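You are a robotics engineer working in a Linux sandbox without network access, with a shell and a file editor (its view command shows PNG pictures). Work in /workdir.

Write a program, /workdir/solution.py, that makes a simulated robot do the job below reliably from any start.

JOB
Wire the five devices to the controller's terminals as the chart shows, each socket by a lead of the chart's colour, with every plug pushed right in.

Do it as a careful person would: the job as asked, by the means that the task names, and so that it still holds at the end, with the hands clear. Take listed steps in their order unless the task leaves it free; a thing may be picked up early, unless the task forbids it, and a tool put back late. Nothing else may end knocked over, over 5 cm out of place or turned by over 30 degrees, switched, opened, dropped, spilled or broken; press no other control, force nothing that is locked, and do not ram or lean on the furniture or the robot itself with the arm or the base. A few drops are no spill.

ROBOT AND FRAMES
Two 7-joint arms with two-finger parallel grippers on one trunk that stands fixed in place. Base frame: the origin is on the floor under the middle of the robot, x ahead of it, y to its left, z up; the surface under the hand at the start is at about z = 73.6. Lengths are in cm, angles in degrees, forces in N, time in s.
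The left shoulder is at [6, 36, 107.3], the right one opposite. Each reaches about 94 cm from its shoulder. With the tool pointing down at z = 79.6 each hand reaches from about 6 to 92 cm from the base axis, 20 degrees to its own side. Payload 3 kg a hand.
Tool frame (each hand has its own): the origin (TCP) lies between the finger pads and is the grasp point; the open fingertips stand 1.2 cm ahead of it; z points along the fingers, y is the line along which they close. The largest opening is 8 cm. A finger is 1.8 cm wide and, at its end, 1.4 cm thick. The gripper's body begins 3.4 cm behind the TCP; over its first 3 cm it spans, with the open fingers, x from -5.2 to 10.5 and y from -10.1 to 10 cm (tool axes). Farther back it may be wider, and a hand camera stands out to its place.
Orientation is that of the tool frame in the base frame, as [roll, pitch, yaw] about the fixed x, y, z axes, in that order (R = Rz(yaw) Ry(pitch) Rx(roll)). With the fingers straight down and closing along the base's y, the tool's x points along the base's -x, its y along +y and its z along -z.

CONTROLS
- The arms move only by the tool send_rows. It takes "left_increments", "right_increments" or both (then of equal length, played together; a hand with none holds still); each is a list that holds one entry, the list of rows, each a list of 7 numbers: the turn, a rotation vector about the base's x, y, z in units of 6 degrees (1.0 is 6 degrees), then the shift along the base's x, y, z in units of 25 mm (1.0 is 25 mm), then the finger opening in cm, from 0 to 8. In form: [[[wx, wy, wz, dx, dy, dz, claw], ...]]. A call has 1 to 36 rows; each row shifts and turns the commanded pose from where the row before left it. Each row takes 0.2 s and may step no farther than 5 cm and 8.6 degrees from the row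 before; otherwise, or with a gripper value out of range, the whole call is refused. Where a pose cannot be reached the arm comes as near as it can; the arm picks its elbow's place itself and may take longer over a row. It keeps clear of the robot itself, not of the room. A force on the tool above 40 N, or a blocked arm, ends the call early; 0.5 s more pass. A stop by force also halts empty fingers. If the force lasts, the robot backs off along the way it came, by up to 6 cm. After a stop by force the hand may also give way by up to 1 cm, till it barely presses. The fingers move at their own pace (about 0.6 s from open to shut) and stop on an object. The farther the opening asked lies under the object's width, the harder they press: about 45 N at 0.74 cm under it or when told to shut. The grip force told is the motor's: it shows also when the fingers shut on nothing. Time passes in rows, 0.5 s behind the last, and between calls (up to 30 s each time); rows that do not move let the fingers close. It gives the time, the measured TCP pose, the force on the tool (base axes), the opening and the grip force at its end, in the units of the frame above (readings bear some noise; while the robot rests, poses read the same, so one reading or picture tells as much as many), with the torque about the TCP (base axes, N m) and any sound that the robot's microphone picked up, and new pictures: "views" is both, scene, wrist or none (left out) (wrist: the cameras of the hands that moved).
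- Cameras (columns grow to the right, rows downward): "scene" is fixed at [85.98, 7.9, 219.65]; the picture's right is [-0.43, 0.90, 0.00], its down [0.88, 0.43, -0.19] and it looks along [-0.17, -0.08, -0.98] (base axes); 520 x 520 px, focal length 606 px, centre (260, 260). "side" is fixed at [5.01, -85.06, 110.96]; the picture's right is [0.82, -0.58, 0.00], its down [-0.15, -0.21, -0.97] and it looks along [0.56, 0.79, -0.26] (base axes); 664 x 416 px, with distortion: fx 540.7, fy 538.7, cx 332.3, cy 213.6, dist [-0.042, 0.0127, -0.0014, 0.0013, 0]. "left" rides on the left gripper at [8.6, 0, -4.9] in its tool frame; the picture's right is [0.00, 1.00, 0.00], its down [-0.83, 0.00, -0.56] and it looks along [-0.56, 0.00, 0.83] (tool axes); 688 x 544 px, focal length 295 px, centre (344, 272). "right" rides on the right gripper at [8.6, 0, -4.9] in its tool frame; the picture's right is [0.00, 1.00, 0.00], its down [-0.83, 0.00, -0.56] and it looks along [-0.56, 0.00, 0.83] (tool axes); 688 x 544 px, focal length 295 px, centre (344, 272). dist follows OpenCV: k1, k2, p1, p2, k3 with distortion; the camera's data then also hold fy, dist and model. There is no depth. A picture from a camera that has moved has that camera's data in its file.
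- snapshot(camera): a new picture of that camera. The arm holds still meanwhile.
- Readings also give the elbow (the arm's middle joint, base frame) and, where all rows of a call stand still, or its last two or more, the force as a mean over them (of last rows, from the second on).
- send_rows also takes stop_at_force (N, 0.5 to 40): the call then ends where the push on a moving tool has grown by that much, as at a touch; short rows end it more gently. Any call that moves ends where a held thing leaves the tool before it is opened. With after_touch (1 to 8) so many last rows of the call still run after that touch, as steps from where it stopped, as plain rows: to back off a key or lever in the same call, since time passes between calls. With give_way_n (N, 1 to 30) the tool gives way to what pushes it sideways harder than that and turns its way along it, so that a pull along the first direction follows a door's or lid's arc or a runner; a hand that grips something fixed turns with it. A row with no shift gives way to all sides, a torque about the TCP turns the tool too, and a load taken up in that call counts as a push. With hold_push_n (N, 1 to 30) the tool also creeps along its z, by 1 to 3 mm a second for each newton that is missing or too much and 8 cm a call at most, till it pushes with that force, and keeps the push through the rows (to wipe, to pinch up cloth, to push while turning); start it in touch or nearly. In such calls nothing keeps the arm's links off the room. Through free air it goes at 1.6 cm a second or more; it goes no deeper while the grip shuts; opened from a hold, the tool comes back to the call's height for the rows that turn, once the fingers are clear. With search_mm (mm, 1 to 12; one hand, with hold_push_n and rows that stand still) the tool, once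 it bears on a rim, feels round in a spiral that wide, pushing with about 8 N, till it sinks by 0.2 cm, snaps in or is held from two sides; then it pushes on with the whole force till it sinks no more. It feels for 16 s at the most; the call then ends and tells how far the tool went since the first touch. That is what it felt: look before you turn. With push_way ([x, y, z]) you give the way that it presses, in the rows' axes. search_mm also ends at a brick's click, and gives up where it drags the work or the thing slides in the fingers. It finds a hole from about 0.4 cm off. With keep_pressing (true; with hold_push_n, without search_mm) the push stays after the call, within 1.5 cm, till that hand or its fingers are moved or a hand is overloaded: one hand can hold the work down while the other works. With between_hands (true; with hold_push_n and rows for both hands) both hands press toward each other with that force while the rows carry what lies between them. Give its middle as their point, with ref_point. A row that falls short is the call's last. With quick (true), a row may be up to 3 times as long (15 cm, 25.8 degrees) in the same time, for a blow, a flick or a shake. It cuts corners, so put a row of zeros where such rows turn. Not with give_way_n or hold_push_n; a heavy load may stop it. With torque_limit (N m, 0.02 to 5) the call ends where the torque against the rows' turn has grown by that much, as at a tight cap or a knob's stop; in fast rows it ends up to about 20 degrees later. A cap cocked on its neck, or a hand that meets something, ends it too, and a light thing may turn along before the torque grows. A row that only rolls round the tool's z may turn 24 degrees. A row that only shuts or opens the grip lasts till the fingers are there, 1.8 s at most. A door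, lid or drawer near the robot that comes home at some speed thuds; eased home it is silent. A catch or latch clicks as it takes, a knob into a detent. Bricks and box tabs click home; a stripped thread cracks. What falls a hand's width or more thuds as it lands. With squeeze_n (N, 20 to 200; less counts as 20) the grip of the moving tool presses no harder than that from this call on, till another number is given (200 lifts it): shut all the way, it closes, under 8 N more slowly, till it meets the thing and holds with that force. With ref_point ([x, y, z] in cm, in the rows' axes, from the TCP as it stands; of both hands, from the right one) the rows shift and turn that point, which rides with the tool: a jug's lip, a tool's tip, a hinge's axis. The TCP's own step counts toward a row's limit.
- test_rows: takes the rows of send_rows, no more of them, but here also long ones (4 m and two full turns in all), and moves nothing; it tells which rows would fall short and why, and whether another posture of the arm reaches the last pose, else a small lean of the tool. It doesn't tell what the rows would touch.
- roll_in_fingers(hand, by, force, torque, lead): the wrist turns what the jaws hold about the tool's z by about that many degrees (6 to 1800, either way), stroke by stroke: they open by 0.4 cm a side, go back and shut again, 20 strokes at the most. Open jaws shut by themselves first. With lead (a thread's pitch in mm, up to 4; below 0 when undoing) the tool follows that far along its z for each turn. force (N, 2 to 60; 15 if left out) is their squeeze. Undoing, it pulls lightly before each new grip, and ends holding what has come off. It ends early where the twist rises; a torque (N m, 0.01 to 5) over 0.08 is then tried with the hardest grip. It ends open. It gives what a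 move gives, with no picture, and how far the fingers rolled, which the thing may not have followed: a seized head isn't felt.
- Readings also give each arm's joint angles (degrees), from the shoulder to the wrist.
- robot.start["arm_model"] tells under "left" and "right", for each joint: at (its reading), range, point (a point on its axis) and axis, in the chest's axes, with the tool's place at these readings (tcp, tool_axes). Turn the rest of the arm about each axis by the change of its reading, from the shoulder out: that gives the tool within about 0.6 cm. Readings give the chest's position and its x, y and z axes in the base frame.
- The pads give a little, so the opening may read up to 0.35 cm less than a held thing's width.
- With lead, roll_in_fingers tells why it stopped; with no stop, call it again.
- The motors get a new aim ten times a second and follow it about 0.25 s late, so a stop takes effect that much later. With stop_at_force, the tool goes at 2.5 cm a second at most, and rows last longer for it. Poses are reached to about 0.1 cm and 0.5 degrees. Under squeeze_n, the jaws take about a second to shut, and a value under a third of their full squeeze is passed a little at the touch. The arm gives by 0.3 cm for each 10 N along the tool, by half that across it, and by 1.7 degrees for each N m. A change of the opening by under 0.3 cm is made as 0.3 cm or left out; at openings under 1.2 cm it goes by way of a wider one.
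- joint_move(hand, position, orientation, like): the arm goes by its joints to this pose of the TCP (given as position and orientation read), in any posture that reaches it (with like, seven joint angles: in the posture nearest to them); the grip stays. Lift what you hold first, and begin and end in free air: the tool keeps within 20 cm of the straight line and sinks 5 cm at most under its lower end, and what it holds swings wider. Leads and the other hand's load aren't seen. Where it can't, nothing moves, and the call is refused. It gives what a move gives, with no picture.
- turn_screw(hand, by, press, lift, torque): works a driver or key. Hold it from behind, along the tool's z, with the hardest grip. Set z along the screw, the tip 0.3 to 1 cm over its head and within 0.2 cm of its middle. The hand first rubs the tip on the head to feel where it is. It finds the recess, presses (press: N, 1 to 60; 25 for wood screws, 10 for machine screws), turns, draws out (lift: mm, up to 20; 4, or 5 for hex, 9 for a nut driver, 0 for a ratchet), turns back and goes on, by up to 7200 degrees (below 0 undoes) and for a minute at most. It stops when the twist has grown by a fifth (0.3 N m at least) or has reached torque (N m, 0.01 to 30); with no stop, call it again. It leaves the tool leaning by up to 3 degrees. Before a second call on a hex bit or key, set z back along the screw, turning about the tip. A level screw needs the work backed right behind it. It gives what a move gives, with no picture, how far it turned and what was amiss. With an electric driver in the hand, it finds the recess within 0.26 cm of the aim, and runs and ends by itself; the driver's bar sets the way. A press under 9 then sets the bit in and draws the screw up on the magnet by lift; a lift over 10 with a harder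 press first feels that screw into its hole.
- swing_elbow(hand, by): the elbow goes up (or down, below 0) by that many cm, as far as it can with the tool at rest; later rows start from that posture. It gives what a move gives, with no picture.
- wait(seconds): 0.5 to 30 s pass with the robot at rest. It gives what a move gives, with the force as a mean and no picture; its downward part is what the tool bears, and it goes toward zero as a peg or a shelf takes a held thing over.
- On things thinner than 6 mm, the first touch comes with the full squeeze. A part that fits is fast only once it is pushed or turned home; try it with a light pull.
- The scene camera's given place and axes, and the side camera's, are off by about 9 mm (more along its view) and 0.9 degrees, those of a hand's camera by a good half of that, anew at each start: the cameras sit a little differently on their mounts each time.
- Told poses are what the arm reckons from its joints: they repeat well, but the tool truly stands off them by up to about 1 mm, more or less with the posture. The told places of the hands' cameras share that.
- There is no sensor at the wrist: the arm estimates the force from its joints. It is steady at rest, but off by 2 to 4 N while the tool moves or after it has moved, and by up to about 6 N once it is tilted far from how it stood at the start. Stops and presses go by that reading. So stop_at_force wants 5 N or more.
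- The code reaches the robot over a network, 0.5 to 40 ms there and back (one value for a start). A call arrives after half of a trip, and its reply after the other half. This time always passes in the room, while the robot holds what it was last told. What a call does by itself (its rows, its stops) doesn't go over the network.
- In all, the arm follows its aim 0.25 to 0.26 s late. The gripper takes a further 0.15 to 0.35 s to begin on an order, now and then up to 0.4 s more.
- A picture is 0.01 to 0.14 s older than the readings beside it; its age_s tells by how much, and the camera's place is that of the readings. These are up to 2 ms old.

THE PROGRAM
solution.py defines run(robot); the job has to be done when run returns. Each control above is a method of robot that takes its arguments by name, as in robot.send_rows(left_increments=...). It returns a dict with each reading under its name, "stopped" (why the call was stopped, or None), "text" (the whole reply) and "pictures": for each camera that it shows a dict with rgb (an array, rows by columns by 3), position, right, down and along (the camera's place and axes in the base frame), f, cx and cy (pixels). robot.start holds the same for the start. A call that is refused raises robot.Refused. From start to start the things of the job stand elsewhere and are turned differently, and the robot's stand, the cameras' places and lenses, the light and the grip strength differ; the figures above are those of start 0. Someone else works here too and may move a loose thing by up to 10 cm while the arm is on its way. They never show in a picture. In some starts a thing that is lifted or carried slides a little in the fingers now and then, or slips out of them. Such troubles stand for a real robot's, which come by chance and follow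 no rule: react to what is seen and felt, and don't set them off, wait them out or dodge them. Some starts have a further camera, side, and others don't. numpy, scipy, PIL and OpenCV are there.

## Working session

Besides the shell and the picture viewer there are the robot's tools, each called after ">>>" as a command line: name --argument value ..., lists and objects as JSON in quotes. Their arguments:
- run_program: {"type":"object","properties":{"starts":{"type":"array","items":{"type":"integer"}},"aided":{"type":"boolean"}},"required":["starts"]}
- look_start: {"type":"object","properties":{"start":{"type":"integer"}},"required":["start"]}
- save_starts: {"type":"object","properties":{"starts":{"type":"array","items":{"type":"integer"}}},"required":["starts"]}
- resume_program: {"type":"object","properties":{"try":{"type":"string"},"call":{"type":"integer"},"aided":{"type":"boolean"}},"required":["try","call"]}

Start 0 reads:
clock: 0.0
left_position: [56.18, 15.37, 108.59]
left_orientation: [-180.0, 0.0, 180.0]
left_force: [0.0, 0.0, 0.0]
left_ft_torque: [0.0, 0.0, 0.0]
left_width: 8.0
left_finger_force: 0.1
left_joint angles: [16.1, -1.5, 6.2, 118.1, 0.2, 63.4, 22.2]
left_elbow: [12.79, 33.09, 139.09]
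right_position: [53.98, -32.25, 107.7]
right_orientation: [180.0, 0.0, 180.0]
right_force: [0.0, 0.0, 0.0]
right_ft_torque: [0.0, 0.0, 0.0]
right_width: 8.0
right_finger_force: 0.1
right_joint angles: [0.3, -11.6, 4.0, 130.7, 0.9, 60.8, 3.7]
right_elbow: [7.71, -35.39, 139.9]
chest position: [0.0, -0.01, 107.3]
chest axes: [[1.0, 0.0, 0.0], [0.0, 1.0, 0.0], [0.0, 0.0, 1.0]]
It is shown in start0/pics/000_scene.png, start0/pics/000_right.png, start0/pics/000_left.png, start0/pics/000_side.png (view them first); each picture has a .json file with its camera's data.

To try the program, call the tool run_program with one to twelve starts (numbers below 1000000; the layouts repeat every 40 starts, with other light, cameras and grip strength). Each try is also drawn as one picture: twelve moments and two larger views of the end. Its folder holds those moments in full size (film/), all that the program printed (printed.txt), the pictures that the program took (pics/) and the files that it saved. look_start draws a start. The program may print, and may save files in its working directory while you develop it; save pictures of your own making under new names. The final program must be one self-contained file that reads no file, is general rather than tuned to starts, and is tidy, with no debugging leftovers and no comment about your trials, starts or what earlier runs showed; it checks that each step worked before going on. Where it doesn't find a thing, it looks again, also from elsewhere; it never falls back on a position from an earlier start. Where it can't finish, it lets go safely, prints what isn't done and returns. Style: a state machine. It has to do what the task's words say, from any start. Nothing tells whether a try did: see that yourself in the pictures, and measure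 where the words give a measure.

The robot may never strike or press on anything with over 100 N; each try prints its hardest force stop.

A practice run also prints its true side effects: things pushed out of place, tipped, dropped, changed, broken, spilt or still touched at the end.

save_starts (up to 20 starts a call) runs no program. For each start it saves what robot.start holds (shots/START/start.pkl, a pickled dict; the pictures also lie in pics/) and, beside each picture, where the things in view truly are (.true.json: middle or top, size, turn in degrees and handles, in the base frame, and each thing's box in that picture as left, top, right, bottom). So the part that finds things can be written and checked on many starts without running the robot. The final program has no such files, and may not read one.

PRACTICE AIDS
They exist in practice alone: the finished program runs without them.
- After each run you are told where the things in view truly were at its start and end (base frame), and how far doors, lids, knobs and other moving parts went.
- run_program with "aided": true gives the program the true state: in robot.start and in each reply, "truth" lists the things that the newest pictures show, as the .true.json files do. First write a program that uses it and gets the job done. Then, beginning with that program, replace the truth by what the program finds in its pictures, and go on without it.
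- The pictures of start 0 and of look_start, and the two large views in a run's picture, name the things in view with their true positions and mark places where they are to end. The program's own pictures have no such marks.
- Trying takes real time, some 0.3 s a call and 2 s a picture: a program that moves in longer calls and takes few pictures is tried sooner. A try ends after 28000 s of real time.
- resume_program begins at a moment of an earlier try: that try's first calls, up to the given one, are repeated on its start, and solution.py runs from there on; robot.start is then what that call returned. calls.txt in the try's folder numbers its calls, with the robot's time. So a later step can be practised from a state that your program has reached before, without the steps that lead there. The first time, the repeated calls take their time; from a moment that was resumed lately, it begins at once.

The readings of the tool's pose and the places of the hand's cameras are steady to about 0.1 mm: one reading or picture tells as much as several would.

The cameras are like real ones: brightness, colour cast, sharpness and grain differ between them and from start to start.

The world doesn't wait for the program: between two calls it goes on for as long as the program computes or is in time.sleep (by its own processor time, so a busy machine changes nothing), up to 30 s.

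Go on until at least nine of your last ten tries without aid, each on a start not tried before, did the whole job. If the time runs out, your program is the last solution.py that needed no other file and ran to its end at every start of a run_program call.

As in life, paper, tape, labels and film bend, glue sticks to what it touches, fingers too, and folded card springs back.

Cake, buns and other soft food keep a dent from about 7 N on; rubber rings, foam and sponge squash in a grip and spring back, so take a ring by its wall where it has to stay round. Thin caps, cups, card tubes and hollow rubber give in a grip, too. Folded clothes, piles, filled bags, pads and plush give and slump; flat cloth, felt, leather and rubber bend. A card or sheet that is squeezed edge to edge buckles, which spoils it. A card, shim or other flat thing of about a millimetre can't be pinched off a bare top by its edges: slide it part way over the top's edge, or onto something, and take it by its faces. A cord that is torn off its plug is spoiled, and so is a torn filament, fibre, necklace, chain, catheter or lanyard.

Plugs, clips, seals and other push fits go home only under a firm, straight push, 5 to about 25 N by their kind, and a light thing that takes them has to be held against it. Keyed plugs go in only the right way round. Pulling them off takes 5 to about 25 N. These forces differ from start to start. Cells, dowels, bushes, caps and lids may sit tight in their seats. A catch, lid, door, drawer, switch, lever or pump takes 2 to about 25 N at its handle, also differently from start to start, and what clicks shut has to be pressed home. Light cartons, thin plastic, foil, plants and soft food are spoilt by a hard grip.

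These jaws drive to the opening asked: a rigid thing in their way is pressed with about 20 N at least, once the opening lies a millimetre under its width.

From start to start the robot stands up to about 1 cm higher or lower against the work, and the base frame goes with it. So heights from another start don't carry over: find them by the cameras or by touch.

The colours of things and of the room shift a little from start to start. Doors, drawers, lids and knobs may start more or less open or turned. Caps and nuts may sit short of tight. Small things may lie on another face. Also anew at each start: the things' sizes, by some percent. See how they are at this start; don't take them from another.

```bash
cd /workdir; ls -laR . | head -50; for f in start0/pics/*.json; do echo $f; cat $f; echo; done; nproc; free -g; python3 -V
```

```text
.:
total 16
drwxr-xr-x  4 agent agent 4096 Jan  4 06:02 .
drwxr-xr-x 22 root  root  4096 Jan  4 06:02 ..
drwxr-xr-x  2 agent agent 4096 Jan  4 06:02 pics
drwxr-xr-x  3 agent agent 4096 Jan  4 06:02 start0

./pics:
total 8
drwxr-xr-x 2 agent agent 4096 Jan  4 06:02 .
drwxr-xr-x 4 agent agent 4096 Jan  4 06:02 ..

./start0:
total 12
drwxr-xr-x 3 agent agent 4096 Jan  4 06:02 .
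drwxr-xr-x 4 agent agent 4096 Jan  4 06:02 ..
drwxr-xr-x 2 agent agent 4096 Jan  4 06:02 pics

./start0/pics:
total 1776
drwxr-xr-x 2 agent agent   4096 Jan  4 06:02 .
drwxr-xr-x 3 agent agent   4096 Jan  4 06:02 ..
-rw-r--r-- 1 agent agent    193 Jan  1  1970 000_left.json
-rw-r--r-- 1 agent agent 477363 Jan  1  1970 000_left.png
-rw-r--r-- 1 agent agent    194 Jan  1  1970 000_right.json
-rw-r--r-- 1 agent agent 490548 Jan  1  1970 000_right.png
-rw-r--r-- 1 agent agent    194 Jan  1  1970 000_scene.json
-rw-r--r-- 1 agent agent 382943 Jan  1  1970 000_scene.png
-rw-r--r-- 1 agent agent    274 Jan  1  1970 000_side.json
-rw-r--r-- 1 agent agent 437922 Jan  1  1970 000_side.png
start0/pics/000_left.json
{"position": [47.53, 15.35, 113.5], "right": [0.0004, 1.0, -0.0006], "down": [0.8275, 0.0001, 0.5615], "along": [0.5615, -0.0007, -0.8275], "f": 294.7, "cx": 344.0, "cy": 272.0, "age_s": 0.031}
start0/pics/000_right.json
{"position": [45.32, -32.3, 112.59], "right": [-0.0001, 1.0, -0.0008], "down": [0.8272, 0.0005, 0.5619], "along": [0.5619, -0.0006, -0.8272], "f": 294.7, "cx": 344.0, "cy": 272.0, "age_s": 0.05}
start0/pics/000_scene.json
{"position": [85.98, 7.9, 219.65], "right": [-0.4333, 0.9013, 0.0], "down": [0.8847, 0.4253, -0.1907], "along": [-0.1719, -0.0826, -0.9816], "f": 606.4, "cx": 260.0, "cy": 260.0, "age_s": 0.071}
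start0/pics/000_side.json
{"position": [5.01, -85.06, 110.96], "right": [0.8171, -0.5765, 0.0], "down": [-0.1479, -0.2097, -0.9665], "along": [0.5572, 0.7897, -0.2566], "f": 540.7, "cx": 332.3, "cy": 213.6, "fy": 538.7, "dist": [-0.042, 0.0127, -0.0014, 0.0013, 0], "model": "radial", "age_s": 0.114}
2
               total        used        free      shared  buff/cache   available
Mem:               3           0           3           0           0           3
Swap:              0           0           0
Python 3.13.15
```

View /workdir/start0/pics/000_scene.png

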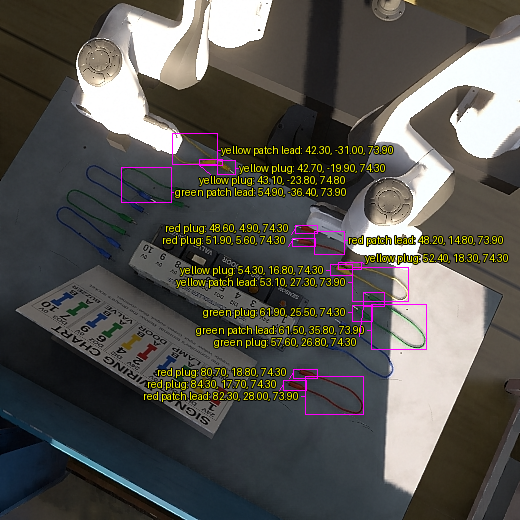

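View /workdir/start0/pics/000_right.png

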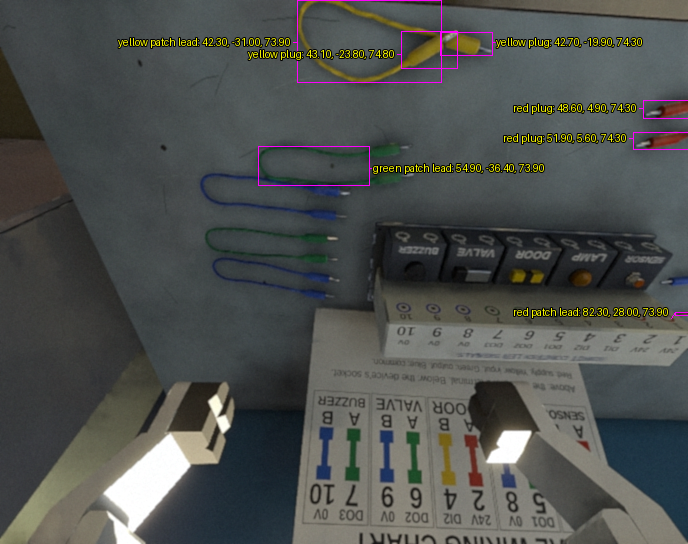

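View /workdir/start0/pics/000_left.png

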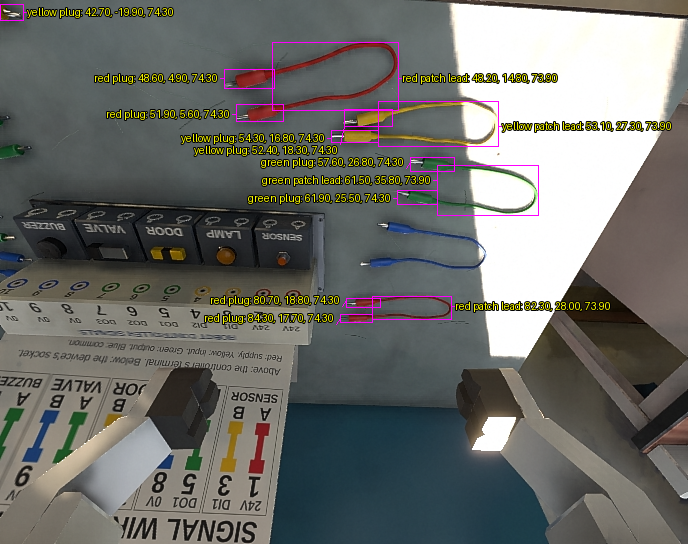

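View /workdir/start0/pics/000_side.png

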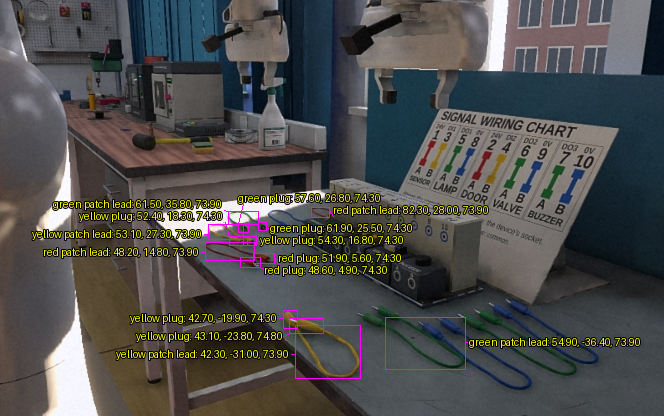

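>>> save_starts --starts '[0,1,2,3,4,5,6,7,8,9,10,11,12,13,14,15,16,17,18,19]'

```text
shots/0: start.pkl, pics/000_scene.true.json, pics/000_right.true.json, pics/000_left.true.json, pics/000_side.true.json
shots/1: start.pkl, pics/000_scene.true.json, pics/000_right.true.json, pics/000_left.true.json, pics/000_side.true.json
shots/2: start.pkl, pics/000_scene.true.json, pics/000_right.true.json, pics/000_left.true.json, pics/000_side.true.json
shots/3: start.pkl, pics/000_scene.true.json, pics/000_right.true.json, pics/000_left.true.json, pics/000_side.true.json
shots/4: start.pkl, pics/000_scene.true.json, pics/000_right.true.json, pics/000_left.true.json, pics/000_side.true.json
shots/5: start.pkl, pics/000_scene.true.json, pics/000_right.true.json, pics/000_left.true.json, pics/000_side.true.json
shots/6: start.pkl, pics/000_scene.true.json, pics/000_right.true.json, pics/000_left.true.json, pics/000_side.true.json
shots/7: start.pkl, pics/000_scene.true.json, pics/000_right.true.json, pics/000_left.true.json, pics/000_side.true.json
shots/8: start.pkl, pics/000_scene.true.json, pics/000_right.true.json, pics/000_left.true.json, pics/000_side.true.json
shots/9: start.pkl, pics/000_scene.true.json, pics/000_right.true.json, pics/000_left.true.json, pics/000_side.true.json
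shots/10: start.pkl, pics/000_scene.true.json, pics/000_right.true.json, pics/000_left.true.json, pics/000_side.true.json
shots/11: start.pkl, pics/000_scene.true.json, pics/000_right.true.json, pics/000_left.true.json, pics/000_side.true.json
shots/12: start.pkl, pics/000_scene.true.json, pics/000_right.true.json, pics/000_left.true.json, pics/000_side.true.json
shots/13: start.pkl, pics/000_scene.true.json, pics/000_right.true.json, pics/000_left.true.json, pics/000_side.true.json
shots/14: start.pkl, pics/000_scene.true.json, pics/000_right.true.json, pics/000_left.true.json, pics/000_side.true.json
shots/15: start.pkl, pics/000_scene.true.json, pics/000_right.true.json, pics/000_left.true.json, pics/000_side.true.json
shots/16: start.pkl, pics/000_scene.true.json, pics/000_right.true.json, pics/000_left.true.json, pics/000_side.true.json
shots/17: start.pkl, pics/000_scene.true.json, pics/000_right.true.json, pics/000_left.true.json, pics/000_side.true.json
shots/18: start.pkl, pics/000_scene.true.json, pics/000_right.true.json, pics/000_left.true.json, pics/000_side.true.json
shots/19: start.pkl, pics/000_scene.true.json, pics/000_right.true.json, pics/000_left.true.json, pics/000_side.true.json
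```

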